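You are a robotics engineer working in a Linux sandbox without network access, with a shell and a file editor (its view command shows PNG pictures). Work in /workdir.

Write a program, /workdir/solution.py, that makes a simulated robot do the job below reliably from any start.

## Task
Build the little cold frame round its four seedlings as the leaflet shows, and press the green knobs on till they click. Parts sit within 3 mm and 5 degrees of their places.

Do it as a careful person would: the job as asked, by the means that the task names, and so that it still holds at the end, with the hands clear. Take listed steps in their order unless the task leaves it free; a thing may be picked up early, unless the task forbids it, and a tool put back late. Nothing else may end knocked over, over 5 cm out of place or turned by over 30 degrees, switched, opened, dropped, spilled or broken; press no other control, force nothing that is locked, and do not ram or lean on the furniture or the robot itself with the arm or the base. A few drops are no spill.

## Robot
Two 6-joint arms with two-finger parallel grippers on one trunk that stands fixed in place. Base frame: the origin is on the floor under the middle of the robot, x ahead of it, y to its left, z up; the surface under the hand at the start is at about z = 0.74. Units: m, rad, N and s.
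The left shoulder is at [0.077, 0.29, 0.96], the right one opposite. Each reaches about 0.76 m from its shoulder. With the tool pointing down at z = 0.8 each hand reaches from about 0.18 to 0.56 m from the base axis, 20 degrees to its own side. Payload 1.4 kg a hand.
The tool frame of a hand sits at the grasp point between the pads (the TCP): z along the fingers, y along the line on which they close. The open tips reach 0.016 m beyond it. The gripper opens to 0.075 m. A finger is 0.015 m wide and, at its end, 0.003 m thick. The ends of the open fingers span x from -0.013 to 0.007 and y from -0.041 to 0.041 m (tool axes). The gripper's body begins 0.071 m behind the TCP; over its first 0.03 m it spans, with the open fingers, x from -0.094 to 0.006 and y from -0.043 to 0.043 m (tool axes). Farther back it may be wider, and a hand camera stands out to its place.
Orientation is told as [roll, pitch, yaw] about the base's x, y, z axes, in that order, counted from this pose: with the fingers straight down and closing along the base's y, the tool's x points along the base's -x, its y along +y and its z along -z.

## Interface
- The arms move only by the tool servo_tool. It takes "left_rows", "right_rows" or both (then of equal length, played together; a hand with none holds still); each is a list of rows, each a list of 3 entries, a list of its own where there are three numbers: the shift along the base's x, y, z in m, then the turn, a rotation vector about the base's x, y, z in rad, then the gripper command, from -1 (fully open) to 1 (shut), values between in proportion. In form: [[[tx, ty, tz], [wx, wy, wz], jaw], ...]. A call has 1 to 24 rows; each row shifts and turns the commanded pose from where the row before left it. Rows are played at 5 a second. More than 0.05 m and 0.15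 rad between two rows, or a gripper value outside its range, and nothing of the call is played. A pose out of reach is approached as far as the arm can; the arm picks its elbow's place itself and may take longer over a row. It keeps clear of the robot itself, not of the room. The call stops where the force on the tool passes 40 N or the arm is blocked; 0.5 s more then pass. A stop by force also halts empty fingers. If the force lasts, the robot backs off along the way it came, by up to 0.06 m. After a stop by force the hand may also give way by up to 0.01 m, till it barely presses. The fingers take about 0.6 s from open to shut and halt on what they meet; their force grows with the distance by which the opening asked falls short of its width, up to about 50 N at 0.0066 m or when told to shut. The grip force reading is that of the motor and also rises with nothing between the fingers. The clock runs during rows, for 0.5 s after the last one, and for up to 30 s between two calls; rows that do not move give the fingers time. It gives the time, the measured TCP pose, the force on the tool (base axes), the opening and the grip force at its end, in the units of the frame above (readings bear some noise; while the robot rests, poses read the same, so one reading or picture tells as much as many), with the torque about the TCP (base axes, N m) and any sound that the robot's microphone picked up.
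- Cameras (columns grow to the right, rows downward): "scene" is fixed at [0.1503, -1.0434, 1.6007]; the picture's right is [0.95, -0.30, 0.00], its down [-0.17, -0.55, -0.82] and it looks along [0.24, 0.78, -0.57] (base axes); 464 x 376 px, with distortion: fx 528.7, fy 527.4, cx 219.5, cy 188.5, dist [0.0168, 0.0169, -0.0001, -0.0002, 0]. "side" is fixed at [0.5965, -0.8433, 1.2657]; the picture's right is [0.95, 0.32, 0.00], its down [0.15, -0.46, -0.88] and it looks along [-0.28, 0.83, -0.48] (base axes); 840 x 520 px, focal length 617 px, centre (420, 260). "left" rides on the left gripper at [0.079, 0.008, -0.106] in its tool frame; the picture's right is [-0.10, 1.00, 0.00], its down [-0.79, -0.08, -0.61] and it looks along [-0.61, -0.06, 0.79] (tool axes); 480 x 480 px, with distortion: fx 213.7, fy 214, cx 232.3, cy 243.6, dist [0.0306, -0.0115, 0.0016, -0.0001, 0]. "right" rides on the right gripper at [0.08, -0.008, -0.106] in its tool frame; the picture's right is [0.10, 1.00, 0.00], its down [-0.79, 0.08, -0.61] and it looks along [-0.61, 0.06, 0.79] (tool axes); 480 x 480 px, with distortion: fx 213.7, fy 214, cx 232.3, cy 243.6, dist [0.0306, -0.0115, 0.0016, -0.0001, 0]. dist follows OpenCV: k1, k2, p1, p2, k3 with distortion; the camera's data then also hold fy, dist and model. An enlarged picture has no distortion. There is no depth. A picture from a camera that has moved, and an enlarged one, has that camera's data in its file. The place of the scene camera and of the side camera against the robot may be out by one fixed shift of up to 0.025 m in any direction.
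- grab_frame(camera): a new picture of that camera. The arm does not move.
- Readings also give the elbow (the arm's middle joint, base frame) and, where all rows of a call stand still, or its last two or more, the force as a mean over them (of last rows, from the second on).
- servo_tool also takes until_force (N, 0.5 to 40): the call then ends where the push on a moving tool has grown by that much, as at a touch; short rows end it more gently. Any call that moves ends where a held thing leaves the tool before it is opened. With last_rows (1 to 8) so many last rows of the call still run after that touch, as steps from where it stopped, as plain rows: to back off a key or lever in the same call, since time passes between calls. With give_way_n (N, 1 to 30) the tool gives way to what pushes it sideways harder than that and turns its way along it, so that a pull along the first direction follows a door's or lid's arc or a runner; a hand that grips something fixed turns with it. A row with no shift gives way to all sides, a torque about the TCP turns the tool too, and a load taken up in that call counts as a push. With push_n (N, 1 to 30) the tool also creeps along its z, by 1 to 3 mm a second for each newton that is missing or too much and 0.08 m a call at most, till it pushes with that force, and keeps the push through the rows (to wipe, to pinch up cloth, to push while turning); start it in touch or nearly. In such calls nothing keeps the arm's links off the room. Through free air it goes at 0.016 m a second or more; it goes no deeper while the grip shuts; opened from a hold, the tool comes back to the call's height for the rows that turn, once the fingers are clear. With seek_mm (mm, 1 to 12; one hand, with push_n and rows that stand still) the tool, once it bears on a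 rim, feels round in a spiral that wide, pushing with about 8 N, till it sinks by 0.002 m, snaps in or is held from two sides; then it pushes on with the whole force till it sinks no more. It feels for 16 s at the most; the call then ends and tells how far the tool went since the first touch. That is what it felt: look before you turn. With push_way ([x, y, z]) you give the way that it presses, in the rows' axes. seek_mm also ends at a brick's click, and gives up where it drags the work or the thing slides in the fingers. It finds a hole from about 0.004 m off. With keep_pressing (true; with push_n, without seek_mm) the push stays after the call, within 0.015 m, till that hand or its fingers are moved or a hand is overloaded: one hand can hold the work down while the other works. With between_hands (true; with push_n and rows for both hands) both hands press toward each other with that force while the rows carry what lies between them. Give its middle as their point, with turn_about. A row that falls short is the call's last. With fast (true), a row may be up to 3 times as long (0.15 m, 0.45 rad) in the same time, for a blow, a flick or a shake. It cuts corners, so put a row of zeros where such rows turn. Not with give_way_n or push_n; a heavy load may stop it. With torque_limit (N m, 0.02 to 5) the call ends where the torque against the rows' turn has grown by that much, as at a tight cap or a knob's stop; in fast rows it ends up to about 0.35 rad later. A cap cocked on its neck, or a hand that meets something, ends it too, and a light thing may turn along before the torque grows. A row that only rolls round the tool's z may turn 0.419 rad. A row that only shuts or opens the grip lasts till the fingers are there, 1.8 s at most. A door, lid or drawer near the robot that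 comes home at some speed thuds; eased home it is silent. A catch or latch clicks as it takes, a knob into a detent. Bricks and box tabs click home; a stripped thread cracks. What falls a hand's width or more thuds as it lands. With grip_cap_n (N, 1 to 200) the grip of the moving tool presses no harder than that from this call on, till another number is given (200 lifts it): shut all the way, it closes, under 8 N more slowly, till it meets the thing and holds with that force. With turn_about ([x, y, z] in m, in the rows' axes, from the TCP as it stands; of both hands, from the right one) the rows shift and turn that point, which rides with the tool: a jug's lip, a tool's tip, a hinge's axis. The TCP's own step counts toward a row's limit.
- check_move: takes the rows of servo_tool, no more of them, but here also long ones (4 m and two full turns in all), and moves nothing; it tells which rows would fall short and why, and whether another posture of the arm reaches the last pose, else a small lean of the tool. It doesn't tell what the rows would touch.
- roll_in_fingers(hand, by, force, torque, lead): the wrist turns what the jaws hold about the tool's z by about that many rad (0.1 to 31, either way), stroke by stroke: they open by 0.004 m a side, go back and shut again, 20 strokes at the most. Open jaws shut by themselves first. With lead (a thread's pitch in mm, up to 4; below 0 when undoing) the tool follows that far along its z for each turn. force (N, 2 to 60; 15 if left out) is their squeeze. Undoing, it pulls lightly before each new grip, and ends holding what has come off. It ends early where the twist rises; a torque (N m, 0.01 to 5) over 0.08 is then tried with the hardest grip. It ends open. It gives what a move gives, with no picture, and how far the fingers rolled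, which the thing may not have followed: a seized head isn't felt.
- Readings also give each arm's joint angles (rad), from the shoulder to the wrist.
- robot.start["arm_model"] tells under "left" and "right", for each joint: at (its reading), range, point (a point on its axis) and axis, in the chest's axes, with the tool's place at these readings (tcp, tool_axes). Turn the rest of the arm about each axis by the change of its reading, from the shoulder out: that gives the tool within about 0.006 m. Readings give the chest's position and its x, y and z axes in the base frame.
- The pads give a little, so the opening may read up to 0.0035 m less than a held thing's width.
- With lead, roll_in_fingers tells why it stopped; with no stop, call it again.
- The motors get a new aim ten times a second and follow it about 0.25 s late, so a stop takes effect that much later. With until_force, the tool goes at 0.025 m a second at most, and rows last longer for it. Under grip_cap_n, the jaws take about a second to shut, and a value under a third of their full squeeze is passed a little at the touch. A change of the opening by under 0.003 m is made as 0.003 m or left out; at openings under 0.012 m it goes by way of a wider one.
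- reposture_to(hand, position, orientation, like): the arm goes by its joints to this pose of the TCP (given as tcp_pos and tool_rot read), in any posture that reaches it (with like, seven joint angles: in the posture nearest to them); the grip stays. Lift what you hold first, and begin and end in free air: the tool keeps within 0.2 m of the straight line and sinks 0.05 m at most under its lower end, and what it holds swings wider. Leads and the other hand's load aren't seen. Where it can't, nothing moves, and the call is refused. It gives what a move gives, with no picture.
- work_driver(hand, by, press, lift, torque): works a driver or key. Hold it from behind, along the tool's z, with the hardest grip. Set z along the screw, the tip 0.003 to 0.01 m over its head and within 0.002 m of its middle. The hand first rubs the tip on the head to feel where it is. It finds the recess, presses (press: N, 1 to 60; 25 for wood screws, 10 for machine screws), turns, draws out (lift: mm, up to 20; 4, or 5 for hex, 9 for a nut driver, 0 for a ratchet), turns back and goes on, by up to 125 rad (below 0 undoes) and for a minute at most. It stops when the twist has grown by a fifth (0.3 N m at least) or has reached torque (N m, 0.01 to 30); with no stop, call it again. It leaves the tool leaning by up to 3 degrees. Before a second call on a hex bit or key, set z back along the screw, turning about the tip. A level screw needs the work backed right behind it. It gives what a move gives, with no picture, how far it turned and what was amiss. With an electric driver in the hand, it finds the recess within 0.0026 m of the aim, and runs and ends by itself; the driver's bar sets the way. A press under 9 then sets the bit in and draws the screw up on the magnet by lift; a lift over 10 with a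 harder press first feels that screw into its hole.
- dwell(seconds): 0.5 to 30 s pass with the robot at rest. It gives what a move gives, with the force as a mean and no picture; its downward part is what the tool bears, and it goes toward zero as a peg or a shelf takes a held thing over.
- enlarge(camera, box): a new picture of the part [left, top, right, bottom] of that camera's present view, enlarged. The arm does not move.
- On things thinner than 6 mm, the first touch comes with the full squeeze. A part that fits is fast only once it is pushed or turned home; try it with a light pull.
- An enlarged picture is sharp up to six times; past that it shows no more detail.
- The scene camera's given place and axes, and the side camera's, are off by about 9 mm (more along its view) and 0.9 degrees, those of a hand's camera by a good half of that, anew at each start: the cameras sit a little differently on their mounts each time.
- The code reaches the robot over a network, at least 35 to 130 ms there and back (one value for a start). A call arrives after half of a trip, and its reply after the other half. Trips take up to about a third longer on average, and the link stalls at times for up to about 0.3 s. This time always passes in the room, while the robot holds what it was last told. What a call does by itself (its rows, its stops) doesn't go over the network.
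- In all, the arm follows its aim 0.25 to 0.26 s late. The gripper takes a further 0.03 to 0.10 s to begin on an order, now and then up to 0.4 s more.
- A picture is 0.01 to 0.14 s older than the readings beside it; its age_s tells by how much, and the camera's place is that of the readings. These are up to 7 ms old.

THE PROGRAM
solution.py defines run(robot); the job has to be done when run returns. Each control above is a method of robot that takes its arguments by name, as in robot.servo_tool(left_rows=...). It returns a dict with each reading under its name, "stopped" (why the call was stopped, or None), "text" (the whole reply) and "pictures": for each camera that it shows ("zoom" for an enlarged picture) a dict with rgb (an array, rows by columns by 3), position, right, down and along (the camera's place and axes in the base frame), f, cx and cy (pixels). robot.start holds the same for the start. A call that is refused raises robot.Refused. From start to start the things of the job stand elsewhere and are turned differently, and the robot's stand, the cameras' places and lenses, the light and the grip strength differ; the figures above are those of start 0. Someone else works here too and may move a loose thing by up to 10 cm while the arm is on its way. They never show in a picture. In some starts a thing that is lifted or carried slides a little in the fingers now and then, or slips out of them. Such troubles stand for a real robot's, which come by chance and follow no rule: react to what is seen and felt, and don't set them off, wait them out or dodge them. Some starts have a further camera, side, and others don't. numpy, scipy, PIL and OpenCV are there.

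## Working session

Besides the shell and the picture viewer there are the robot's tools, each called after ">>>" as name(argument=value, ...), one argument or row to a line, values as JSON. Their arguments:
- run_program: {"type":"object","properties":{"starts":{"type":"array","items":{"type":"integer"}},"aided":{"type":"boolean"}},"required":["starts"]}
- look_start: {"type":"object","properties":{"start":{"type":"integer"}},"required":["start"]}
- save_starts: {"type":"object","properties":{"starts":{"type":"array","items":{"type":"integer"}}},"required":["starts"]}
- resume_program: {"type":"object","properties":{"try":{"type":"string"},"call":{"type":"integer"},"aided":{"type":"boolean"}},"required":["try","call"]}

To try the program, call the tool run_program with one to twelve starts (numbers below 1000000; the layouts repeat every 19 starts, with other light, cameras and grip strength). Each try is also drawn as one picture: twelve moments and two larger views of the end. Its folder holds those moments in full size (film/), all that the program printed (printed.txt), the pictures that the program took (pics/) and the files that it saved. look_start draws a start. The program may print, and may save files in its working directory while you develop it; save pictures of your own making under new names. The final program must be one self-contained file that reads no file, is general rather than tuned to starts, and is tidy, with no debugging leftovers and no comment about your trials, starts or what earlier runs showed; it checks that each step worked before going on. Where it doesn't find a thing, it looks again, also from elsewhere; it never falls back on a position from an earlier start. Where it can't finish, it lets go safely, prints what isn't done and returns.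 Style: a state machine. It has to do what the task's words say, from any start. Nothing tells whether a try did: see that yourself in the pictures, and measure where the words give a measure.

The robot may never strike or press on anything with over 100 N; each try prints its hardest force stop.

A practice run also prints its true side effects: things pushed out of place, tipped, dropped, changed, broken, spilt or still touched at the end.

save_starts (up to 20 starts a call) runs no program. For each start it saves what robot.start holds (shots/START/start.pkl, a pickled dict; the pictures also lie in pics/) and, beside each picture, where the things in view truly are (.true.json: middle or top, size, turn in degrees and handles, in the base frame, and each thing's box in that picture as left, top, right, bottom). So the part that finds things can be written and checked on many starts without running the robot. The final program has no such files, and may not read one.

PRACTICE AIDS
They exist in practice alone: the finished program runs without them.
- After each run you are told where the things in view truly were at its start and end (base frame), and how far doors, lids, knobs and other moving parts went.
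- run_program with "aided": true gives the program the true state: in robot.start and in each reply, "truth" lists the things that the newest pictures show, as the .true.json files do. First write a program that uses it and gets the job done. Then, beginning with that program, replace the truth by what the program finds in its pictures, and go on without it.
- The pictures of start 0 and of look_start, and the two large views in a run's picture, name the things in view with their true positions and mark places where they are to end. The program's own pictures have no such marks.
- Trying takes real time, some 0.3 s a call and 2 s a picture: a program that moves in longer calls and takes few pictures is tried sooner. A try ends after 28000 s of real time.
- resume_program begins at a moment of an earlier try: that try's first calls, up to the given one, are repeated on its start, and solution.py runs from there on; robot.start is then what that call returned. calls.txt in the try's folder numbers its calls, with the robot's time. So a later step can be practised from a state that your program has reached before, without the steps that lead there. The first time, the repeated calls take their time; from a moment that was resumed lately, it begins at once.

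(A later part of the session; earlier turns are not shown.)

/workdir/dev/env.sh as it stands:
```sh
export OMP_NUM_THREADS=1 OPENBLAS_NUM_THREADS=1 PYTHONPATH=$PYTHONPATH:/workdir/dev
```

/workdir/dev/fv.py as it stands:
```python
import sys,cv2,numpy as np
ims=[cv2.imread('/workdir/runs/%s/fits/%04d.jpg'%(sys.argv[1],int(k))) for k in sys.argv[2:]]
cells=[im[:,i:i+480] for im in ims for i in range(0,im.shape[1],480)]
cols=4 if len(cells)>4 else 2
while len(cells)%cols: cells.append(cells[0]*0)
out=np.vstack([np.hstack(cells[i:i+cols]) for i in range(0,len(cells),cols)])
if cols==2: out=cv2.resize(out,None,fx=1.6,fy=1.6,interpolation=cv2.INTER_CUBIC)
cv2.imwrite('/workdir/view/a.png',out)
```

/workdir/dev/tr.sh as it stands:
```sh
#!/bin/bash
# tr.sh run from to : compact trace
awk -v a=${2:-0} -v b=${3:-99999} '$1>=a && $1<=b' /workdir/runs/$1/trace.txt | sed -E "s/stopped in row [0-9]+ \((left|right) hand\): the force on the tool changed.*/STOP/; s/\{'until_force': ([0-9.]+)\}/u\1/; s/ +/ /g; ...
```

>>> run_program(
  starts=[17,18,23,24,26,28,29,30,31,32,33,34],
)

```text
start 17: the program ran to its end; ended at 779 s after 560 calls; force stops 0; side effects: none; picture: runs/026_start17/film.png
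truly, at the start (base frame, m): frame base middle [0.489, 0.064, 0.751], turned -89.0 degrees; potted seedling middle [0.554, -0.385, 0.776], turned -47.0 degrees; potted seedling middle [0.461, -0.32, 0.776], turned -139.0 degrees; potted seedling middle [0.665, 0.059, 0.776], turned -13.0 degrees; potted seedling middle [0.37, -0.325, 0.776], turned -151.0 degrees; corner post middle [0.599, -0.104, 0.814], turned -172.0 degrees; corner post middle [0.607, -0.159, 0.814], turned 98.0 degrees; corner post middle [0.614, -0.215, 0.814], turned -172.0 degrees; corner post middle [0.622, -0.27, 0.814], turned 98.0 degrees; short pane middle [0.524, 0.274, 0.791], turned -73.0 degrees; short pane middle [0.562, 0.285, 0.791], turned -73.0 degrees; long pane middle [0.601, 0.297, 0.791], turned -73.0 degrees; long pane middle [0.639, 0.308, 0.791], turned -73.0 degrees; top frame middle [0.382, 0.368, 0.748], turned -95.0 degrees; frame lid middle [0.413, -0.125, 0.755], turned -77.0 degrees; frame lid middle [0.361, -0.227, 0.755], turned -94.0 degrees
truly, at the end (base frame, m): frame base middle [0.418, 0.074, 0.751], turned -72.0 degrees; potted seedling middle [0.404, 0.025, 0.788], turned 1.0 degrees; potted seedling middle [0.365, 0.094, 0.791], turned -77.0 degrees; potted seedling middle [0.688, 0.044, 0.762], turned 10.0 degrees; potted seedling middle [0.461, 0.043, 0.788], turned -164.0 degrees; corner post middle [0.599, -0.104, 0.814], turned -172.0 degrees; corner post middle [0.607, -0.159, 0.814], turned 98.0 degrees; corner post middle [0.614, -0.215, 0.814], turned -172.0 degrees; corner post middle [0.622, -0.27, 0.814], turned 98.0 degrees; short pane middle [0.524, 0.274, 0.791], turned -73.0 degrees; short pane middle [0.562, 0.285, 0.791],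 turned -73.0 degrees; long pane middle [0.601, 0.297, 0.791], turned -73.0 degrees; long pane middle [0.639, 0.308, 0.791], turned -73.0 degrees; top frame middle [0.382, 0.368, 0.748], turned -95.0 degrees; frame lid middle [0.413, -0.125, 0.755], turned -77.0 degrees; frame lid middle [0.361, -0.227, 0.755], turned -94.0 degrees
141 insert trouble: the pot is not where it should be
151 verify trouble: the pot is not where it should be
187 survey trouble: a pot is not to be found
225 survey trouble: a pot is not to be found
271 survey trouble: a pot is not to be found
317 survey trouble: a pot is not to be found
363 survey trouble: a pot is not to be found
466 insert trouble: the base is not where it should be
484 verify trouble: the pot is not where it should be
524 choose trouble: no grasp gets the fallen pot up
558 choose trouble: no grasp gets the fallen pot up
Stopped, since no grasp gets the fallen pot up. Not done: 2 x pot, 4 x post, 2 x short pane, 2 x long pane, 1 x frame, 4 x knob, 2 x lid.
done {'pot': 2, 'post': 0, 'short pane': 0, 'long pane': 0, 'frame': 0, 'knob': 0, 'lid': 0} real 1925 cpu 187

start 18: the simulator could not run this start; take another

start 23: the program ran to its end; ended at 1313 s after 1011 calls; force stops 0; side effects: none; picture: runs/026_start23/film.png
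truly, at the start (base frame, m): frame base middle [0.495, -0.064, 0.751], turned 170.0 degrees; potted seedling middle [0.29, -0.175, 0.776], turned 77.0 degrees; potted seedling middle [0.412, -0.44, 0.776], turned 84.0 degrees; potted seedling middle [0.589, -0.512, 0.776], turned 102.0 degrees; potted seedling middle [0.471, -0.286, 0.776], turned -92.0 degrees; corner post middle [0.54, -0.211, 0.814], turned 180.0 degrees; corner post middle [0.54, -0.267, 0.814], turned 90.0 degrees; corner post middle [0.54, -0.323, 0.814], turned 180.0 degrees; corner post middle [0.54, -0.379, 0.814], turned 90.0 degrees; short pane middle [0.492, 0.261, 0.791], turned -87.0 degrees; short pane middle [0.532, 0.263, 0.791], turned -87.0 degrees; long pane middle [0.572, 0.265, 0.791], turned -87.0 degrees; long pane middle [0.612, 0.267, 0.791], turned -87.0 degrees; top frame middle [0.374, 0.246, 0.748], turned -89.0 degrees; frame lid middle [0.363, -0.278, 0.755], turned -64.0 degrees; frame lid middle [0.315, -0.446, 0.755], turned -8.0 degrees
truly, at the end (base frame, m): frame base middle [0.458, -0.062, 0.751], turned 171.0 degrees; potted seedling middle [0.495, -0.1, 0.788], turned -17.0 degrees; potted seedling middle [0.504, -0.038, 0.788], turned 165.0 degrees; potted seedling middle [0.411, -0.086, 0.788], turned 169.0 degrees; potted seedling middle [0.423, -0.025, 0.788], turned -56.0 degrees; corner post middle [0.563, -0.013, 0.814], turned 170.0 degrees; corner post middle [0.354, -0.11, 0.814], turned -10.0 degrees; corner post middle [0.375, 0.017, 0.814], turned -100.0 degrees; corner post middle [0.542, -0.142, 0.814], turned 80.0 degrees; short pane middle [0.552, -0.078, 0.807], turned -99.0 degrees; short pane middle [0.365, -0.046, 0.807], turned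 -99.0 degrees; long pane middle [0.448, -0.126, 0.807], turned -10.0 degrees; long pane middle [0.47, 0.002, 0.807], turned -9.0 degrees; top frame middle [0.458, -0.062, 0.862], turned 171.0 degrees; frame lid middle [0.414, -0.056, 0.88], turned -9.0 degrees; frame lid middle [0.502, -0.069, 0.88], turned -9.0 degrees
40 wake trouble: the arms are not calibrated
161 grasp trouble: the pot is not where it should be
done {'pot': 4, 'post': 4, 'short pane': 2, 'long pane': 2, 'frame': 1, 'knob': 4, 'lid': 2} real 3052 cpu 278

start 24: the program ran to its end; ended at 1291 s after 1142 calls; force stops 0; side effects: none; picture: runs/026_start24/film.png
truly, at the start (base frame, m): frame base middle [0.44, -0.03, 0.751], turned -90.0 degrees; potted seedling middle [0.284, -0.124, 0.776], turned -68.0 degrees; potted seedling middle [0.322, -0.463, 0.776], turned 125.0 degrees; potted seedling middle [0.575, -0.082, 0.776], turned -176.0 degrees; potted seedling middle [0.563, -0.484, 0.776], turned 11.0 degrees; corner post middle [0.549, -0.187, 0.814], turned 177.0 degrees; corner post middle [0.546, -0.243, 0.814], turned 87.0 degrees; corner post middle [0.543, -0.299, 0.814], turned 177.0 degrees; corner post middle [0.54, -0.355, 0.814], turned 87.0 degrees; short pane middle [0.491, 0.2, 0.791], turned -54.0 degrees; short pane middle [0.523, 0.223, 0.791], turned -54.0 degrees; long pane middle [0.555, 0.247, 0.791], turned -54.0 degrees; long pane middle [0.588, 0.27, 0.791], turned -54.0 degrees; top frame middle [0.325, 0.225, 0.748], turned -90.0 degrees; frame lid middle [0.314, -0.225, 0.755], turned -119.0 degrees; frame lid middle [0.441, -0.247, 0.755], turned 173.0 degrees
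truly, at the end (base frame, m): frame base middle [0.416, -0.003, 0.751], turned -89.0 degrees; potted seedling middle [0.446, 0.039, 0.788], turned -35.0 degrees; potted seedling middle [0.447, -0.044, 0.788], turned 58.0 degrees; potted seedling middle [0.388, -0.046, 0.788], turned -166.0 degrees; potted seedling middle [0.385, 0.04, 0.788], turned 43.0 degrees; corner post middle [0.343, 0.093, 0.817], turned -89.0 degrees; corner post middle [0.347, -0.098, 0.816], turned 1.0 degrees; corner post middle [0.484, 0.094, 0.815], turned -179.0 degrees; corner post middle [0.488, -0.096, 0.815], turned 91.0 degrees; short pane middle [0.418, -0.097, 0.807], turned 1.0 degrees; short pane middle [0.413, 0.093, 0.807], turned 1.0 degrees; long pane middle [0.486, -0.001, 0.807], turned -89.0 degrees; long pane middle [0.346, -0.003, 0.81], turned -89.0 degrees; top frame middle [0.406, 0.0, 0.865], turned -89.0 degrees; frame lid middle [0.314, -0.225, 0.755], turned -119.0 degrees; frame lid middle [0.441, -0.247, 0.755], turned 173.0 degrees
182 insert trouble: the pot is not where it should be
257 grasp trouble: the pot is not where it should be
1136 insert trouble: the base is not where it should be
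Stopped, since the base is not where it should be. Not done: 1 x frame, 4 x knob, 2 x lid.
done {'pot': 4, 'post': 4, 'short pane': 2, 'long pane': 2, 'frame': 0, 'knob': 0, 'lid': 0} real 3465 cpu 304

start 26: the program ran to its end; ended at 1072 s after 766 calls; force stops 0; side effects: none; picture: runs/026_start26/film.png
truly, at the start (base frame, m): frame base middle [0.357, 0.051, 0.751], turned -84.0 degrees; potted seedling middle [0.224, -0.137, 0.776], turned 93.0 degrees; potted seedling middle [0.662, -0.294, 0.776], turned -33.0 degrees; potted seedling middle [0.393, -0.26, 0.776], turned -38.0 degrees; potted seedling middle [0.35, -0.405, 0.776], turned 34.0 degrees; corner post middle [0.502, -0.137, 0.814], turned 177.0 degrees; corner post middle [0.499, -0.193, 0.814], turned 87.0 degrees; corner post middle [0.496, -0.249, 0.814], turned 177.0 degrees; corner post middle [0.494, -0.305, 0.814], turned 87.0 degrees; short pane middle [0.434, 0.313, 0.791], turned -95.0 degrees; short pane middle [0.474, 0.31, 0.791], turned -95.0 degrees; long pane middle [0.514, 0.306, 0.791], turned -95.0 degrees; long pane middle [0.554, 0.303, 0.791], turned -95.0 degrees; top frame middle [0.298, 0.351, 0.748], turned -96.0 degrees; frame lid middle [0.363, -0.15, 0.755], turned -53.0 degrees; frame lid middle [0.261, -0.294, 0.755], turned -109.0 degrees
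truly, at the end (base frame, m): frame base middle [0.357, 0.051, 0.751], turned -84.0 degrees; potted seedling middle [0.383, 0.095, 0.788], turned -51.0 degrees; potted seedling middle [0.324, 0.091, 0.788], turned 34.0 degrees; potted seedling middle [0.331, 0.007, 0.788], turned -77.0 degrees; potted seedling middle [0.392, 0.012, 0.788], turned 40.0 degrees; corner post middle [0.432, -0.037, 0.814], turned 96.0 degrees; corner post middle [0.303, -0.051, 0.814], turned 5.0 degrees; corner post middle [0.283, 0.138, 0.814], turned -84.0 degrees; corner post middle [0.412, 0.152, 0.814], turned -173.0 degrees; short pane middle [0.368, -0.044, 0.807], turned -174.0 degrees; short pane middle [0.348, 0.145, 0.807], turned -174.0 degrees; long pane middle [0.422, 0.057, 0.807], turned 96.0 degrees; long pane middle [0.293, 0.044, 0.807], turned 96.0 degrees; top frame middle [0.358, 0.05, 0.862], turned -84.0 degrees; frame lid middle [0.362, 0.005, 0.88], turned -84.0 degrees; frame lid middle [0.352, 0.094, 0.88], turned -84.0 degrees
60 survey trouble: a pot is not to be seen
done {'pot': 4, 'post': 4, 'short pane': 2, 'long pane': 2, 'frame': 1, 'knob': 4, 'lid': 2} real 2604 cpu 209

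start 28: the simulator could not run this start; take another

start 29: the program ran to its end; ended at 1317 s after 1053 calls; force stops 0; side effects: none; picture: runs/026_start29/film.png
truly, at the start (base frame, m): frame base middle [0.456, 0.16, 0.751], turned 82.0 degrees; potted seedling middle [0.404, -0.264, 0.776], turned -26.0 degrees; potted seedling middle [0.564, -0.281, 0.776], turned 167.0 degrees; potted seedling middle [0.31, -0.348, 0.776], turned 0.0 degrees; potted seedling middle [0.305, -0.219, 0.776], turned -28.0 degrees; corner post middle [0.559, -0.009, 0.814], turned -178.0 degrees; corner post middle [0.561, -0.065, 0.814], turned 92.0 degrees; corner post middle [0.563, -0.121, 0.814], turned -178.0 degrees; corner post middle [0.564, -0.177, 0.814], turned 92.0 degrees; short pane middle [0.502, 0.417, 0.791], turned -82.0 degrees; short pane middle [0.541, 0.423, 0.791], turned -82.0 degrees; long pane middle [0.581, 0.429, 0.791], turned -82.0 degrees; long pane middle [0.621, 0.435, 0.791], turned -82.0 degrees; top frame middle [0.357, 0.461, 0.748], turned 76.0 degrees; frame lid middle [0.347, -0.035, 0.755], turned -92.0 degrees; frame lid middle [0.391, -0.128, 0.755], turned -84.0 degrees
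truly, at the end (base frame, m): frame base middle [0.448, 0.15, 0.751], turned 89.0 degrees; potted seedling middle [0.479, 0.109, 0.788], turned 78.0 degrees; potted seedling middle [0.417, 0.108, 0.788], turned -165.0 degrees; potted seedling middle [0.419, 0.194, 0.788], turned -1.0 degrees; potted seedling middle [0.479, 0.191, 0.788], turned -60.0 degrees; corner post middle [0.511, 0.054, 0.814], turned 89.0 degrees; corner post middle [0.516, 0.244, 0.814], turned 179.0 degrees; corner post middle [0.385, 0.246, 0.814], turned -91.0 degrees; corner post middle [0.382, 0.056, 0.814], turned -1.0 degrees; short pane middle [0.446, 0.055, 0.807], turned 179.0 degrees; short pane middle [0.451, 0.245, 0.807], turned 179.0 degrees; long pane middle [0.383, 0.151, 0.807], turned 89.0 degrees; long pane middle [0.513, 0.149, 0.807], turned 89.0 degrees; top frame middle [0.449, 0.15, 0.862], turned 89.0 degrees; frame lid middle [0.447, 0.105, 0.88], turned -91.0 degrees; frame lid middle [0.449, 0.194, 0.88], turned -91.0 degrees
27 wake trouble: the base is not to be seen
done {'pot': 4, 'post': 4, 'short pane': 2, 'long pane': 2, 'frame': 1, 'knob': 4, 'lid': 2} real 2921 cpu 223

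start 30: the program ran to its end; ended at 1037 s after 761 calls; force stops 0; side effects: none; picture: runs/026_start30/film.png
truly, at the start (base frame, m): frame base middle [0.402, 0.148, 0.751], turned 2.0 degrees; potted seedling middle [0.49, 0.009, 0.776], turned -110.0 degrees; potted seedling middle [0.748, -0.264, 0.776], turned -77.0 degrees; potted seedling middle [0.467, -0.395, 0.776], turned -51.0 degrees; potted seedling middle [0.282, -0.283, 0.776], turned 165.0 degrees; corner post middle [0.487, -0.09, 0.814], turned -172.0 degrees; corner post middle [0.495, -0.146, 0.814], turned 98.0 degrees; corner post middle [0.502, -0.201, 0.814], turned -172.0 degrees; corner post middle [0.51, -0.256, 0.814], turned 98.0 degrees; short pane middle [0.491, 0.4, 0.791], turned -101.0 degrees; short pane middle [0.53, 0.392, 0.791], turned -101.0 degrees; long pane middle [0.569, 0.385, 0.791], turned -101.0 degrees; long pane middle [0.609, 0.377, 0.791], turned -101.0 degrees; top frame middle [0.35, 0.399, 0.748], turned -84.0 degrees; frame lid middle [0.386, -0.276, 0.755], turned 93.0 degrees; frame lid middle [0.34, -0.122, 0.755], turned -72.0 degrees
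truly, at the end (base frame, m): frame base middle [0.402, 0.148, 0.751], turned 2.0 degrees; potted seedling middle [0.443, 0.18, 0.788], turned -155.0 degrees; potted seedling middle [0.361, 0.176, 0.788], turned -76.0 degrees; potted seedling middle [0.36, 0.115, 0.788], turned 10.0 degrees; potted seedling middle [0.446, 0.12, 0.788], turned -75.0 degrees; corner post middle [0.495, 0.216, 0.814], turned -177.0 degrees; corner post middle [0.499, 0.086, 0.814], turned 92.0 degrees; corner post middle [0.305, 0.209, 0.814], turned -88.0 degrees; corner post middle [0.309, 0.08, 0.814], turned 2.0 degrees; short pane middle [0.497, 0.152, 0.807], turned 92.0 degrees; short pane middle [0.307, 0.144, 0.807], turned 92.0 degrees; long pane middle [0.4, 0.212, 0.807], turned -178.0 degrees; long pane middle [0.404, 0.083, 0.807], turned -178.0 degrees; top frame middle [0.402, 0.148, 0.862], turned -178.0 degrees; frame lid middle [0.357, 0.147, 0.88], turned -178.0 degrees; frame lid middle [0.446, 0.149, 0.88], turned 2.0 degrees
done {'pot': 4, 'post': 4, 'short pane': 2, 'long pane': 2, 'frame': 1, 'knob': 4, 'lid': 2} real 2628 cpu 211

start 31: the program ran to its end; ended at 1188 s after 851 calls; force stops 0; side effects: none; picture: runs/026_start31/film.png
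truly, at the start (base frame, m): frame base middle [0.448, 0.042, 0.751], turned -2.0 degrees; potted seedling middle [0.63, -0.011, 0.776], turned 107.0 degrees; potted seedling middle [0.452, -0.379, 0.776], turned -97.0 degrees; potted seedling middle [0.533, -0.456, 0.776], turned -111.0 degrees; potted seedling middle [0.373, -0.46, 0.776], turned -58.0 degrees; corner post middle [0.511, -0.139, 0.814], turned -150.0 degrees; corner post middle [0.54, -0.188, 0.814], turned 120.0 degrees; corner post middle [0.568, -0.236, 0.814], turned -150.0 degrees; corner post middle [0.596, -0.284, 0.814], turned 120.0 degrees; short pane middle [0.51, 0.319, 0.791], turned -93.0 degrees; short pane middle [0.55, 0.317, 0.791], turned -93.0 degrees; long pane middle [0.59, 0.315, 0.791], turned -93.0 degrees; long pane middle [0.63, 0.312, 0.791], turned -93.0 degrees; top frame middle [0.372, 0.338, 0.748], turned -89.0 degrees; frame lid middle [0.344, -0.178, 0.755], turned -73.0 degrees; frame lid middle [0.345, -0.297, 0.755], turned -83.0 degrees
truly, at the end (base frame, m): frame base middle [0.439, 0.04, 0.751], turned 5.0 degrees; potted seedling middle [0.396, 0.065, 0.788], turned 81.0 degrees; potted seedling middle [0.478, 0.073, 0.788], turned -63.0 degrees; potted seedling middle [0.401, 0.005, 0.788], turned -50.0 degrees; potted seedling middle [0.484, 0.014, 0.788], turned -22.0 degrees; corner post middle [0.528, 0.112, 0.814], turned -175.0 degrees; corner post middle [0.338, 0.096, 0.814], turned -85.0 degrees; corner post middle [0.35, -0.034, 0.814], turned 5.0 degrees; corner post middle [0.539, -0.017, 0.814], turned 95.0 degrees; short pane middle [0.534, 0.048, 0.807], turned 95.0 degrees; short pane middle [0.344, 0.031, 0.807], turned 95.0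 degrees; long pane middle [0.445, -0.026, 0.807], turned -175.0 degrees; long pane middle [0.434, 0.104, 0.807], turned -175.0 degrees; top frame middle [0.439, 0.04, 0.862], turned -175.0 degrees; frame lid middle [0.483, 0.043, 0.88], turned 5.0 degrees; frame lid middle [0.395, 0.036, 0.88], turned 5.0 degrees
86 grasp trouble: the knob is not where it should be
done {'pot': 4, 'post': 4, 'short pane': 2, 'long pane': 2, 'frame': 1, 'knob': 4, 'lid': 2} real 2864 cpu 244

start 32: the program ran to its end; ended at 1182 s after 999 calls; force stops 0; side effects: none; picture: runs/026_start32/film.png
truly, at the start (base frame, m): frame base middle [0.49, 0.07, 0.751], turned -90.0 degrees; potted seedling middle [0.643, 0.119, 0.776], turned -116.0 degrees; potted seedling middle [0.513, -0.332, 0.776], turned 133.0 degrees; potted seedling middle [0.5, -0.095, 0.776], turned 61.0 degrees; potted seedling middle [0.412, -0.395, 0.776], turned 104.0 degrees; corner post middle [0.599, -0.12, 0.814], turned -175.0 degrees; corner post middle [0.604, -0.176, 0.814], turned 95.0 degrees; corner post middle [0.609, -0.232, 0.814], turned -175.0 degrees; corner post middle [0.614, -0.288, 0.814], turned 95.0 degrees; short pane middle [0.544, 0.353, 0.791], turned -82.0 degrees; short pane middle [0.584, 0.359, 0.791], turned -82.0 degrees; long pane middle [0.623, 0.364, 0.791], turned -82.0 degrees; long pane middle [0.663, 0.37, 0.791], turned -82.0 degrees; top frame middle [0.409, 0.366, 0.748], turned -91.0 degrees; frame lid middle [0.359, -0.125, 0.755], turned -82.0 degrees; frame lid middle [0.383, -0.25, 0.755], turned -142.0 degrees
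truly, at the end (base frame, m): frame base middle [0.462, 0.058, 0.751], turned -90.0 degrees; potted seedling middle [0.491, 0.016, 0.788], turned 170.0 degrees; potted seedling middle [0.433, 0.016, 0.788], turned 164.0 degrees; potted seedling middle [0.491, 0.1, 0.788], turned 2.0 degrees; potted seedling middle [0.433, 0.1, 0.788], turned 120.0 degrees; corner post middle [0.527, 0.153, 0.814], turned -179.0 degrees; corner post middle [0.397, -0.037, 0.814], turned 0.0 degrees; corner post middle [0.396, 0.153, 0.814], turned -88.0 degrees; corner post middle [0.528, -0.037, 0.814], turned 90.0 degrees; short pane middle [0.463, -0.037, 0.807], turned 0.0 degrees; short pane middle [0.462, 0.153, 0.807], turned 0.0 degrees; long pane middle [0.397, 0.058, 0.807], turned -90.0 degrees; long pane middle [0.528, 0.058, 0.807], turned -90.0 degrees; top frame middle [0.463, 0.058, 0.862], turned -90.0 degrees; frame lid middle [0.461, 0.102, 0.88], turned -90.0 degrees; frame lid middle [0.464, 0.013, 0.88], turned -90.0 degrees
done {'pot': 4, 'post': 4, 'short pane': 2, 'long pane': 2, 'frame': 1, 'knob': 4, 'lid': 2} real 2953 cpu 236

start 33: the program ran to its end; ended at 1072 s after 791 calls; force stops 0; side effects: none; picture: runs/026_start33/film.png
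truly, at the start (base frame, m): frame base middle [0.446, 0.173, 0.751], turned -88.0 degrees; potted seedling middle [0.678, -0.044, 0.776], turned 73.0 degrees; potted seedling middle [0.602, 0.117, 0.776], turned 134.0 degrees; potted seedling middle [0.297, -0.264, 0.776], turned 179.0 degrees; potted seedling middle [0.466, -0.242, 0.776], turned 81.0 degrees; corner post middle [0.531, 0.007, 0.814], turned 179.0 degrees; corner post middle [0.53, -0.049, 0.814], turned 89.0 degrees; corner post middle [0.529, -0.105, 0.814], turned 179.0 degrees; corner post middle [0.529, -0.161, 0.814], turned 89.0 degrees; short pane middle [0.484, 0.454, 0.791], turned -90.0 degrees; short pane middle [0.524, 0.455, 0.791], turned -90.0 degrees; long pane middle [0.564, 0.455, 0.791], turned -90.0 degrees; long pane middle [0.604, 0.455, 0.791], turned -90.0 degrees; top frame middle [0.348, 0.449, 0.748], turned -92.0 degrees; frame lid middle [0.386, -0.017, 0.755], turned -100.0 degrees; frame lid middle [0.304, -0.141, 0.755], turned 97.0 degrees
truly, at the end (base frame, m): frame base middle [0.447, 0.173, 0.751], turned -88.0 degrees; potted seedling middle [0.479, 0.133, 0.788], turned 120.0 degrees; potted seedling middle [0.414, 0.214, 0.788], turned -150.0 degrees; potted seedling middle [0.476, 0.216, 0.788], turned -86.0 degrees; potted seedling middle [0.419, 0.131, 0.788], turned 144.0 degrees; corner post middle [0.378, 0.266, 0.814], turned -88.0 degrees; corner post middle [0.515, 0.081, 0.814], turned 90.0 degrees; corner post middle [0.508, 0.271, 0.814], turned -177.0 degrees; corner post middle [0.385, 0.076, 0.814], turned 1.0 degrees; short pane middle [0.45, 0.079, 0.807], turned -178.0 degrees; short pane middle [0.444, 0.268, 0.807], turned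 -178.0 degrees; long pane middle [0.382, 0.171, 0.807], turned 92.0 degrees; long pane middle [0.512, 0.176, 0.807], turned 92.0 degrees; top frame middle [0.446, 0.173, 0.862], turned -88.0 degrees; frame lid middle [0.444, 0.218, 0.88], turned -88.0 degrees; frame lid middle [0.448, 0.129, 0.88], turned 92.0 degrees
done {'pot': 4, 'post': 4, 'short pane': 2, 'long pane': 2, 'frame': 1, 'knob': 4, 'lid': 2} real 2656 cpu 208

start 34: the program ran to its end; ended at 1025 s after 633 calls; force stops 0; side effects: none; picture: runs/026_start34/film.png
truly, at the start (base frame, m): frame base middle [0.434, 0.161, 0.751], turned -83.0 degrees; potted seedling middle [0.752, -0.027, 0.776], turned -171.0 degrees; potted seedling middle [0.453, -0.103, 0.776], turned -23.0 degrees; potted seedling middle [0.427, -0.193, 0.776], turned -155.0 degrees; potted seedling middle [0.391, -0.326, 0.776], turned 97.0 degrees; corner post middle [0.543, -0.02, 0.814], turned 175.0 degrees; corner post middle [0.538, -0.076, 0.814], turned 85.0 degrees; corner post middle [0.534, -0.132, 0.814], turned 175.0 degrees; corner post middle [0.529, -0.187, 0.814], turned 85.0 degrees; short pane middle [0.496, 0.446, 0.791], turned -81.0 degrees; short pane middle [0.536, 0.452, 0.791], turned -81.0 degrees; long pane middle [0.575, 0.459, 0.791], turned -81.0 degrees; long pane middle [0.615, 0.465, 0.791], turned -81.0 degrees; top frame middle [0.355, 0.484, 0.748], turned -93.0 degrees; frame lid middle [0.317, -0.03, 0.755], turned -91.0 degrees; frame lid middle [0.302, -0.171, 0.755], turned -82.0 degrees
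truly, at the end (base frame, m): frame base middle [0.434, 0.161, 0.751], turned -83.0 degrees; potted seedling middle [0.752, -0.027, 0.776], turned -171.0 degrees; potted seedling middle [0.453, -0.103, 0.776], turned -23.0 degrees; potted seedling middle [0.411, -0.133, 0.762], turned -118.0 degrees; potted seedling middle [0.469, 0.122, 0.788], turned 89.0 degrees; corner post middle [0.543, -0.02, 0.814], turned 175.0 degrees; corner post middle [0.538, -0.076, 0.814], turned 85.0 degrees; corner post middle [0.534, -0.132, 0.814], turned 175.0 degrees; corner post middle [0.529, -0.187, 0.814], turned 85.0 degrees; short pane middle [0.496, 0.446, 0.791], turned -81.0 degrees; short pane middle [0.536, 0.452, 0.791], turned -81.0 degrees; long pane middle [0.575, 0.459, 0.791], turned -81.0 degrees; long pane middle [0.615, 0.465, 0.791], turned -81.0 degrees; top frame middle [0.355, 0.484, 0.748], turned -93.0 degrees; frame lid middle [0.317, -0.03, 0.755], turned -91.0 degrees; frame lid middle [0.302, -0.171, 0.755], turned -82.0 degrees
132 carry trouble: the right arm was stopped on its way: stopped in row 5 (right hand): the held thing left the tool; the commanded pose is now the measured one
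177 survey trouble: a pot is not to be found
224 survey trouble: a pot is not to be found
274 survey trouble: a pot is not to be found
326 survey trouble: a pot is not to be found
377 survey trouble: a pot is not to be found
428 survey trouble: a pot is not to be found
479 survey trouble: a pot is not to be found
529 survey trouble: a pot is not to be found
580 survey trouble: a pot is not to be found
631 survey trouble: a pot is not to be found
Stopped, since a pot is not to be found. Not done: 3 x pot, 4 x post, 2 x short pane, 2 x long pane, 1 x frame, 4 x knob, 2 x lid.
done {'pot': 1, 'post': 0, 'short pane': 0, 'long pane': 0, 'frame': 0, 'knob': 0, 'lid': 0} real 2142 cpu 218
```

```bash
cd /workdir; W=170 bash dev/tr.sh 026_start17 100 230 | grep -v check_rack | cut -c1-170 | head -90
```

```text
100 r 1 rows {'grip_cap_n': 10} at [371.7, -326.6, 782.1] F [-0.9, -0.5, 2.2] w 44.5 g 12.6 
101 STATE carry
102 fit 26 carry pot [0.73] pot 0.8/0.1
104 STATE insert
106 fit 27 measure pot [0.74 0.95] base 1.0/0.1 hand 0.7/0.1 hand 1.2/0.3 pot 1.5/0.6
106 off [-2.08 -1.01 81.81] [-0.86 0. 0.73] miss 2.3
107 r 4 rows u10 at [501.8, 31.7, 813.9] F [0.1, -0.2, 0.5] w 44.5 g 12.3 
108 r 1 rows u10 at [502.2, 31.8, 810.4] F [0.5, 0.3, -0.5] w 44.5 g 12.6 
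109 r 1 rows u10 at [502.7, 31.5, 810.0] F [-2.1, -1.3, 0.1] w 44.5 g 12.1 
111 fit 28 measure pot [0.71 0.89] base 0.3/0.0 hand 0.4/0.1 hand 0.7/0.4 pot 0.4/0.3
111 off [ 0.15 -1.55 12.9 ] [-0.08 0.34 -0.42] miss 1.6
112 r 1 rows u10 at [503.6, 32.5, 810.7] F [0.5, 0.8, -0.9] w 44.5 g 12.1 
113 r 1 rows u10 at [502.0, 33.4, 809.2] F [1.0, 1.4, -0.9] w 44.5 g 12.0 
114 r 1 rows u10 at [502.0, 33.4, 809.2] F [0.6, 1.5, -0.8] w 44.5 g 12.4 
115 r 1 rows u10 at [502.9, 32.9, 809.6] F [-1.1, -0.2, 0.0] w 44.5 g 12.4 
117 fit 29 measure pot [0.71 0.9 ] base 0.2/0.0 hand 0.2/0.0 hand 0.8/0.5 pot 0.1/0.0
117 off [ 0.98 -1.1 11.77] [ 0.06 0.05 -0.19] miss 1.5
118 r 1 rows u8 at [502.7, 33.5, 802.8] F [0.1, 0.3, 0.5] w 44.5 g 12.7 
119 r 1 rows u8 at [504.0, 34.8, 797.7] F [-3.7, -2.0, 5.6] w 44.2 g 12.2 
121 fit 30 measure pot [0.74 0.91] base 0.4/0.0 hand 0.4/0.0 hand 1.4/0.3 pot 2.5/2.8
121 off [ 1.33 -0.7 0.89] [-1.32 1.57 -0.18] miss 1.5
121 STATE release
122 r 1 rows {} at [504.4, 35.0, 799.4] F [-0.6, -1.1, 0.0] w 52.3 g 0.1 
123 STATE verify
125 fit 31 measure pot [0.88 0.91] base 0.8/0.0 hand 0.7/0.0 hand 1.9/0.5 pot 1.4/0.1
125 off [ 1.18 -0.71 0.2 ] [-0.03 0.07 -0. ] miss 1.4
125 STATE choose
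125 STATE grasp right pot [ 465.48 -325.17 740. ] to [435. 101. 752.] tilt 30
127 fit 32 sight pot [0.78] hand 1.5/0.4 pot 1.3/0.1
128 r 4 rows u12 at [461.3, -318.1, 783.8] F [-1.0, 0.0, 0.9] w 62.4 g 0.1 
129 r 1 rows u12 at [460.9, -319.4, 783.2] F [-1.4, 0.3, 0.1] w 62.4 g 0.0 
130 r 1 rows u12 at [460.4, -319.8, 783.6] F [-1.1, 0.3, -0.1] w 62.4 g 0.0 
131 r 1 rows u12 at [459.0, -320.7, 782.6] F [0.1, 0.3, 1.0] w 62.4 g 0.0 
132 fit 33 sight pot [0.81] hand 1.2/0.2 pot 0.8/0.0
133 r 1 rows {'grip_cap_n': 10} at [459.1, -319.9, 782.6] F [0.3, 0.1, 0.1] w 44.5 g 12.9 
134 STATE carry
135 fit 34 carry pot [0.66] pot 1.7/0.9
138 STATE insert
140 fit 35 measure pot [0.73 0.96] base 0.6/0.1 hand 0.8/0.1 hand 1.0/0.3 pot 1.7/0.7
140 off [-0.89 -1.55 85.79] [ 0.74 -0.52 0.22] miss 1.8
141 r 4 rows u10 at [429.4, 110.3, 815.3] F [0.3, 1.1, 1.0] w 17.2 g 0.4 stopped in row 4 (right hand): the held thing left the tool; the commanded 
141 TROUBLE the pot is not where it should be
141 STATE recover
141 STATE release
142 r 1 rows {} at [429.0, 109.8, 815.1] F [-0.2, -0.7, -1.0] w 52.0 g 0.0 
143 STATE verify
145 fit 36 measure pot [0.17 0.95] base 0.3/0.0 hand 0.8/0.1 hand 1.1/0.4 pot 2.1/2.7
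145 off [0. 0. 0.] [-0. 0. 0.] miss 0.0
148 fit 37 measure pot [0.12 0.93] base 0.2/0.1 hand 0.3/0.1 hand 0.6/0.4 pot 3.3/1.0
148 off [0. 0. 0.] [ 0. -0. 0.] miss 0.0
151 fit 38 measure pot [0.15 0.87] base 0.4/0.1 hand 0.3/0.1 hand 0.6/0.4 pot 1.4/0.9
151 off [0. 0. 0.] [-0. 0. -0.] miss 0.0
151 TROUBLE the pot is not where it should be
151 STATE recover
152 r 1 rows {} at [505.6, 15.5, 886.9] F [0.5, -0.1, -0.2] w 62.1 g 0.1 
153 STATE choose
153 STATE survey
175 JUMP 39 find_again base [0.77] 1.4/0.1 [471.36 65.12 761.99] [0. 0. 1.]
175 JUMP 40 find_again post rack [0.7] 1.8/0.8 [ 615.47 -191.14 740.41] [0. 0. 1.]
175 JUMP 41 find_again pane rack [0.56] 2.4/0.0 [589.12 287.73 738.78] [0. 0. 1.]
183 fit 54 examine pot [0.28 0.89] base 2.1/0.1 hand 1.0/0.2 hand 1.0/0.2 pot 1.7/0.4
183 JUMP 55 examine pot [0.3 0.89] 1.5/0.6 [435.66 101.57 751.29] [-0.01 -0.01 1. ]
187 JUMP 56 examine pot [0.34] 1103.0/118.0 [ 643.15 -594.86 759.25] [0.01 1. 0.07]
187 TROUBLE a pot is not to be found
187 STATE recover
187 STATE choose
187 STATE survey
213 JUMP 57 find_again base [0.65] 1.6/0.3 [470.82 64.45 761.99] [0. 0. 1.]
213 JUMP 58 find_again post rack [0.63] 1.0/1.0 [ 615.45 -191.55 739.55] [0. 0. 1.]
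213 JUMP 59 find_again pane rack [0.53] 2.2/0.0 [587.53 288.73 739.83] [0. 0. 1.]
221 fit 72 examine pot [0.28 0.89] base 1.6/0.2 hand 0.6/0.2 hand 0.3/0.2 pot 1.8/0.3
221 JUMP 73 examine pot [0.28 0.89] 0.2/0.4 [434.7 101.44 751.91] [ 0.01 -0.01 1. ]
225 JUMP 74 examine pot [0.15] 984.1/82.3 [145.76 616.8 756.19] [0.99 0.04 0.13]
225 TROUBLE a pot is not to be found
225 STATE recover
225 STATE choose
225 STATE survey
```

```bash
cd /workdir; W=170 bash dev/tr.sh 026_start34 110 230 | grep -v check_rack | cut -c1-170 | head -50; grep -h "left the tool" runs/0[12]*/trace.txt | wc -l
```

```text
110 fit 27 measure pot [0.59 0.92] base 0.5/0.1 hand 0.7/0.2 hand 3.5/0.2 pot 0.8/0.6
110 off [ 1.56 0.13 11.46] [ 0.57 -0.08 -0.18] miss 1.6
111 r 1 rows u10 at [465.6, 132.4, 819.9] F [-0.8, -0.8, -1.3] w 44.4 g 9.0 
113 fit 28 measure pot [0.64 0.93] base 0.2/0.0 hand 0.2/0.1 hand 3.3/0.1 pot 0.7/0.7
113 off [ 1.07 -0.41 13.65] [-0.19 0.24 -0.12] miss 1.1
114 r 1 rows u8 at [464.5, 133.2, 813.2] F [0.6, -0.9, -0.3] w 44.4 g 8.4 
115 r 1 rows u8 at [464.8, 132.3, 806.3] F [-1.1, -0.8, 1.5] w 44.4 g 8.8 
117 fit 29 measure pot [0.7 0.95] base 0.4/0.0 hand 0.3/0.1 hand 4.3/0.2 pot 0.9/0.9
117 off [ 0.44 -0.55 0.57] [ 0.62 0.17 -0.13] miss 0.7
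117 STATE release
118 r 1 rows {} at [465.6, 133.6, 806.1] F [-2.0, -2.2, -0.4] w 52.5 g 0.0 
119 STATE verify
121 fit 30 measure pot [0.85 0.94] base 0.3/0.0 hand 0.3/0.0 hand 2.4/0.1 pot 0.9/0.1
121 off [ 0.69 -0.54 0.27] [0.04 0.08 0. ] miss 0.9
121 STATE choose
121 STATE grasp right pot [ 417.2 -196.19 740. ] to [402. 115. 752.] tilt 30
123 fit 31 sight pot [0.8] hand 0.7/0.8 pot 1.2/0.4
124 r 4 rows u12 at [424.7, -186.9, 788.9] F [0.6, 0.7, 0.3] w 62.3 g 0.0 
125 r 1 rows u12 at [426.5, -186.6, 788.1] F [-0.9, 0.4, -0.6] w 62.3 g 0.1 
126 r 1 rows u12 at [427.7, -185.6, 789.7] F [-1.3, -0.5, -0.3] w 62.3 g 0.3 
127 r 1 rows u12 at [426.8, -186.1, 789.0] F [1.8, 1.2, -0.1] w 62.3 g 0.1 
128 fit 32 sight pot [0.78] hand 0.5/0.1 pot 0.7/0.0
129 r 1 rows {'grip_cap_n': 10} at [426.6, -186.7, 788.9] F [0.4, 0.5, -0.1] w 44.7 g 6.5 
130 STATE carry
131 fit 33 carry pot [0.61] pot 1.2/1.2
132 r 11 rows {} at [478.3, -90.2, 919.9] F [-1.2, -0.7, -0.1] w 34.5 g 0.1 stopped in row 5 (right hand): the held thing left the tool; the commanded 
132 TROUBLE the right arm was stopped on its way: stopped in row 5 (right hand): the held thing left the tool; the commanded pose is now the measured one
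132 STATE recover
133 r 1 rows {} at [478.2, -89.7, 920.2] F [-0.8, -0.8, -0.1] w 62.6 g 0.1 
134 STATE choose
134 STATE survey
157 JUMP 34 find_again base [0.57] 1.1/0.3 [426.08 158.95 762. ] [0. 0. 1.]
157 JUMP 35 find_again post rack [0.51] 0.6/0.2 [ 526.32 -108.92 736.89] [0. 0. 1.]
157 JUMP 36 find_again pane rack [0.51] 3.2/0.5 [548.11 450.27 741.29] [0. 0. 1.]
165 JUMP 49 examine pot [0.34] 1043.8/89.7 [ 611.58 -494.76 756.18] [0.01 0.99 0.16]
169 JUMP 50 examine pot [0.34] 1063.4/116.0 [ 601.99 -447.73 755.72] [-0.01 -0.99 0.13]
173 JUMP 51 examine pot [0.3] 1127.4/84.4 [ 649.57 -460.38 757.62] [ 0.99 -0.11 0.1 ]
177 JUMP 52 examine pot [0.28] 798.0/140.9 [ 380.51 -113.64 758.71] [-1. -0.01 0.1 ]
177 TROUBLE a pot is not to be found
177 STATE recover
177 STATE choose
177 STATE survey
204 JUMP 53 find_again base [0.58] 0.6/0.1 [426.08 159.5 762. ] [0. 0. 1.]
204 JUMP 54 find_again post rack [0.45] 1.1/0.4 [ 526.81 -109.01 736.02] [0. 0. 1.]
204 JUMP 55 find_again pane rack [0.48] 5.7/0.3 [548.83 448.47 739.83] [0. 0. 1.]
212 JUMP 68 examine pot [0.24] 1112.0/83.1 [ 623.34 -457.31 756.94] [ 0.99 -0.1 0.12]
216 JUMP 69 examine pot [0.24] 1059.5/97.6 [ 581.25 -437.87 755.08] [-0. -0.99 0.17]
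220 JUMP 70 examine pot [0.28] 1076.7/84.3 [ 580.5 -455.29 757.72] [ 0.99 -0.1 0.1 ]
224 JUMP 71 examine pot [0.25] 749.6/179.0 [198.86 131.6 757.55] [-0.99 -0.02 0.11]
224 TROUBLE a pot is not to be found
11
```

```bash
cd /workdir; for f in runs/0[12]*/trace.txt; do awk -v f=$(dirname $f | xargs basename) '/STATE grasp/{n++; k=$5" "$6} /STATE (carry|insert)/{st=$4} /rows.*left the tool/{print f, "lift",n,k,st, "call",$1,"t",$2}' $f; done; ls runs/026_start17 runs/026_start17/film | head -40; cat runs/026_start17/printed.txt | tail -5
```

```text
021_start19 lift 2 right pot carry call 96 t 131.8
021_start24 lift 1 right knob  call 69 t 104.3
024_start24 lift 5 right pot carry call 256 t 330.0
026_start17 lift 4 right pot insert call 141 t 190.5
026_start24 lift 5 right pot carry call 180 t 220.3
026_start28 lift 3 right pot carry call 141 t 170.3
026_start34 lift 3 right pot carry call 132 t 177.4
runs/026_start17:
cal.pkl
calls.txt
film
film.png
fits
glides.txt
pics
printed.txt
snaps
solution.py
trace.txt

runs/026_start17/film:
00_0s.png
01_35s.png
02_62s.png
03_97s.png
04_147s.png
05_186s.png
06_261s.png
07_323s.png
08_445s.png
09_612s.png
10_681s.png
11_779s.png
484 verify trouble: the pot is not where it should be
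524 choose trouble: no grasp gets the fallen pot up
558 choose trouble: no grasp gets the fallen pot up
Stopped, since no grasp gets the fallen pot up. Not done: 2 x pot, 4 x post, 2 x short pane, 2 x long pane, 1 x frame, 4 x knob, 2 x lid.
done {'pot': 2, 'post': 0, 'short pane': 0, 'long pane': 0, 'frame': 0, 'knob': 0, 'lid': 0} real 1925 cpu 187
```

```bash
cd /workdir; . dev/env.sh; python dev/fv.py 026_start17 35 36 37 38 54
```

```text
(no output)
```

View /workdir/view/a.png

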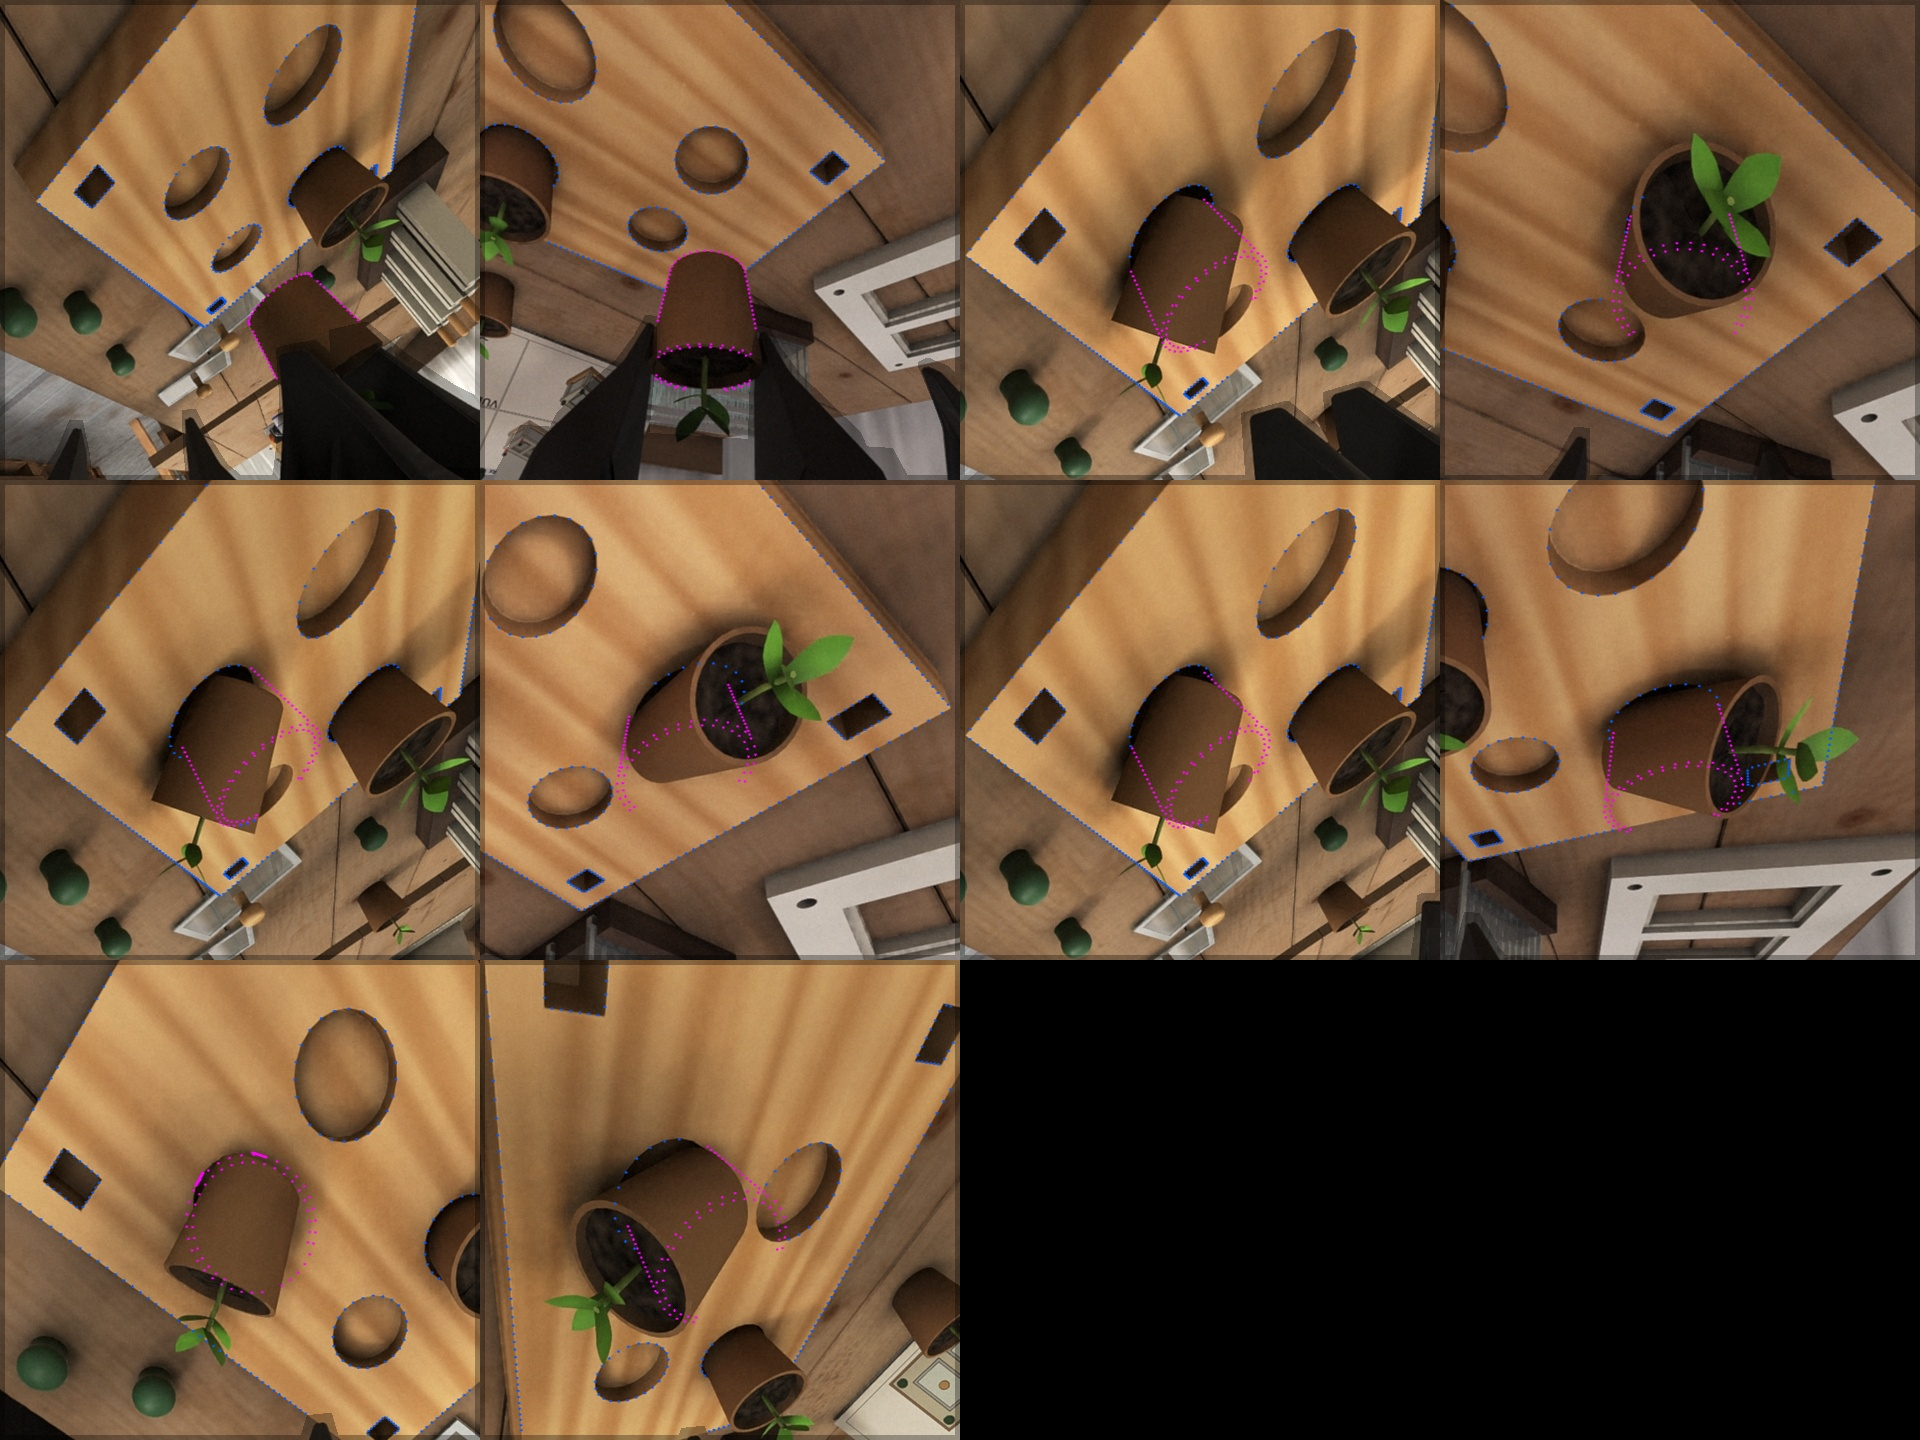

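```bash
cd /workdir; . dev/env.sh; python dev/fv.py 026_start34 52 49 71; grep examine runs/026_start34/trace.txt | cut -c1-120 | awk '{print $1,$4,$7,$9,$10,$11,$12}' | tr '\n' ';' | cut -c1-2200
```

```text
165 49 [0.34] [ 611.58 -494.76 756.18];169 50 [0.34] [ 601.99 -447.73 755.72];173 51 [0.3] [ 649.57 -460.38 757.62];177 52 [0.28] [ 380.51 -113.64 758.71];212 68 [0.24] [ 623.34 -457.31 756.94];216 69 [0.24] [ 581.25 -437.87 755.08];220 70 [0.28] [ 580.5 -455.29 757.72];224 71 [0.25] [198.86 131.6 757.55] [-0.99;262 87 [0.33] [ 637.34 -431.07 756.23];266 88 [0.39] [ 603.73 -494.7 759.07];270 89 [0.27] [ 580.22 -441.8 754.86];274 90 [0.25] [ 644.97 -434.54 756.39];314 106 [0.32] [ 631.71 -427.97 756.54];318 107 [0.31] [ 589.6 -434.32 755.47];322 108 [0.37] [ 602.63 -495.38 756.84];326 109 [0.29] [ 568.59 -441.4 755.2;365 125 [0.29] [ 628.34 -456.49 758.2;369 126 [0.38] [ 631.03 -489.07 759.99];373 127 [0.27] [ 549.05 -465.11 757.35];377 128 [0.35] [ 599.85 -495.72 755.54];416 144 [0.36] [ 624.04 -489.51 760.62];420 145 [0.4] [ 605.88 -489.69 759.09];424 146 [0.29] [ 569.66 -440.98 755.44];428 147 [0.35] [ 571.66 -519.17 756.17];467 163 [0.32] [ 632.47 -428.68 756.03];471 164 [0.33] [ 584.27 -433.03 756.32];475 165 [0.23] [ 636.92 -444.07 754.45];479 166 [0.34] [ 597.71 -495.03 756.57];517 182 [0.37] [ 580.48 -429.17 756.36];521 183 [0.33] [ 639.19 -433.62 756.22];525 184 [0.39] [ 602.55 -488.84 759.12];529 185 [0.3] [ 555.93 -441.88 755.2;568 201 [0.34] [ 626.59 -430.15 756.41];572 202 [0.36] [ 572. -432.47 756.32];576 203 [0.27] [ 560.27 -465.78 757.47];580 204 [0.3] [ 552.35 -440.76 755.29];619 220 [0.34] [ 632.02 -428.64 756.86];623 221 [0.39] [ 580.19 -437.39 755.62];627 222 [0.26] [ 533.35 -493.07 756.89];631 223 [0.32] [ 604.66 -446.32 756.81];
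```

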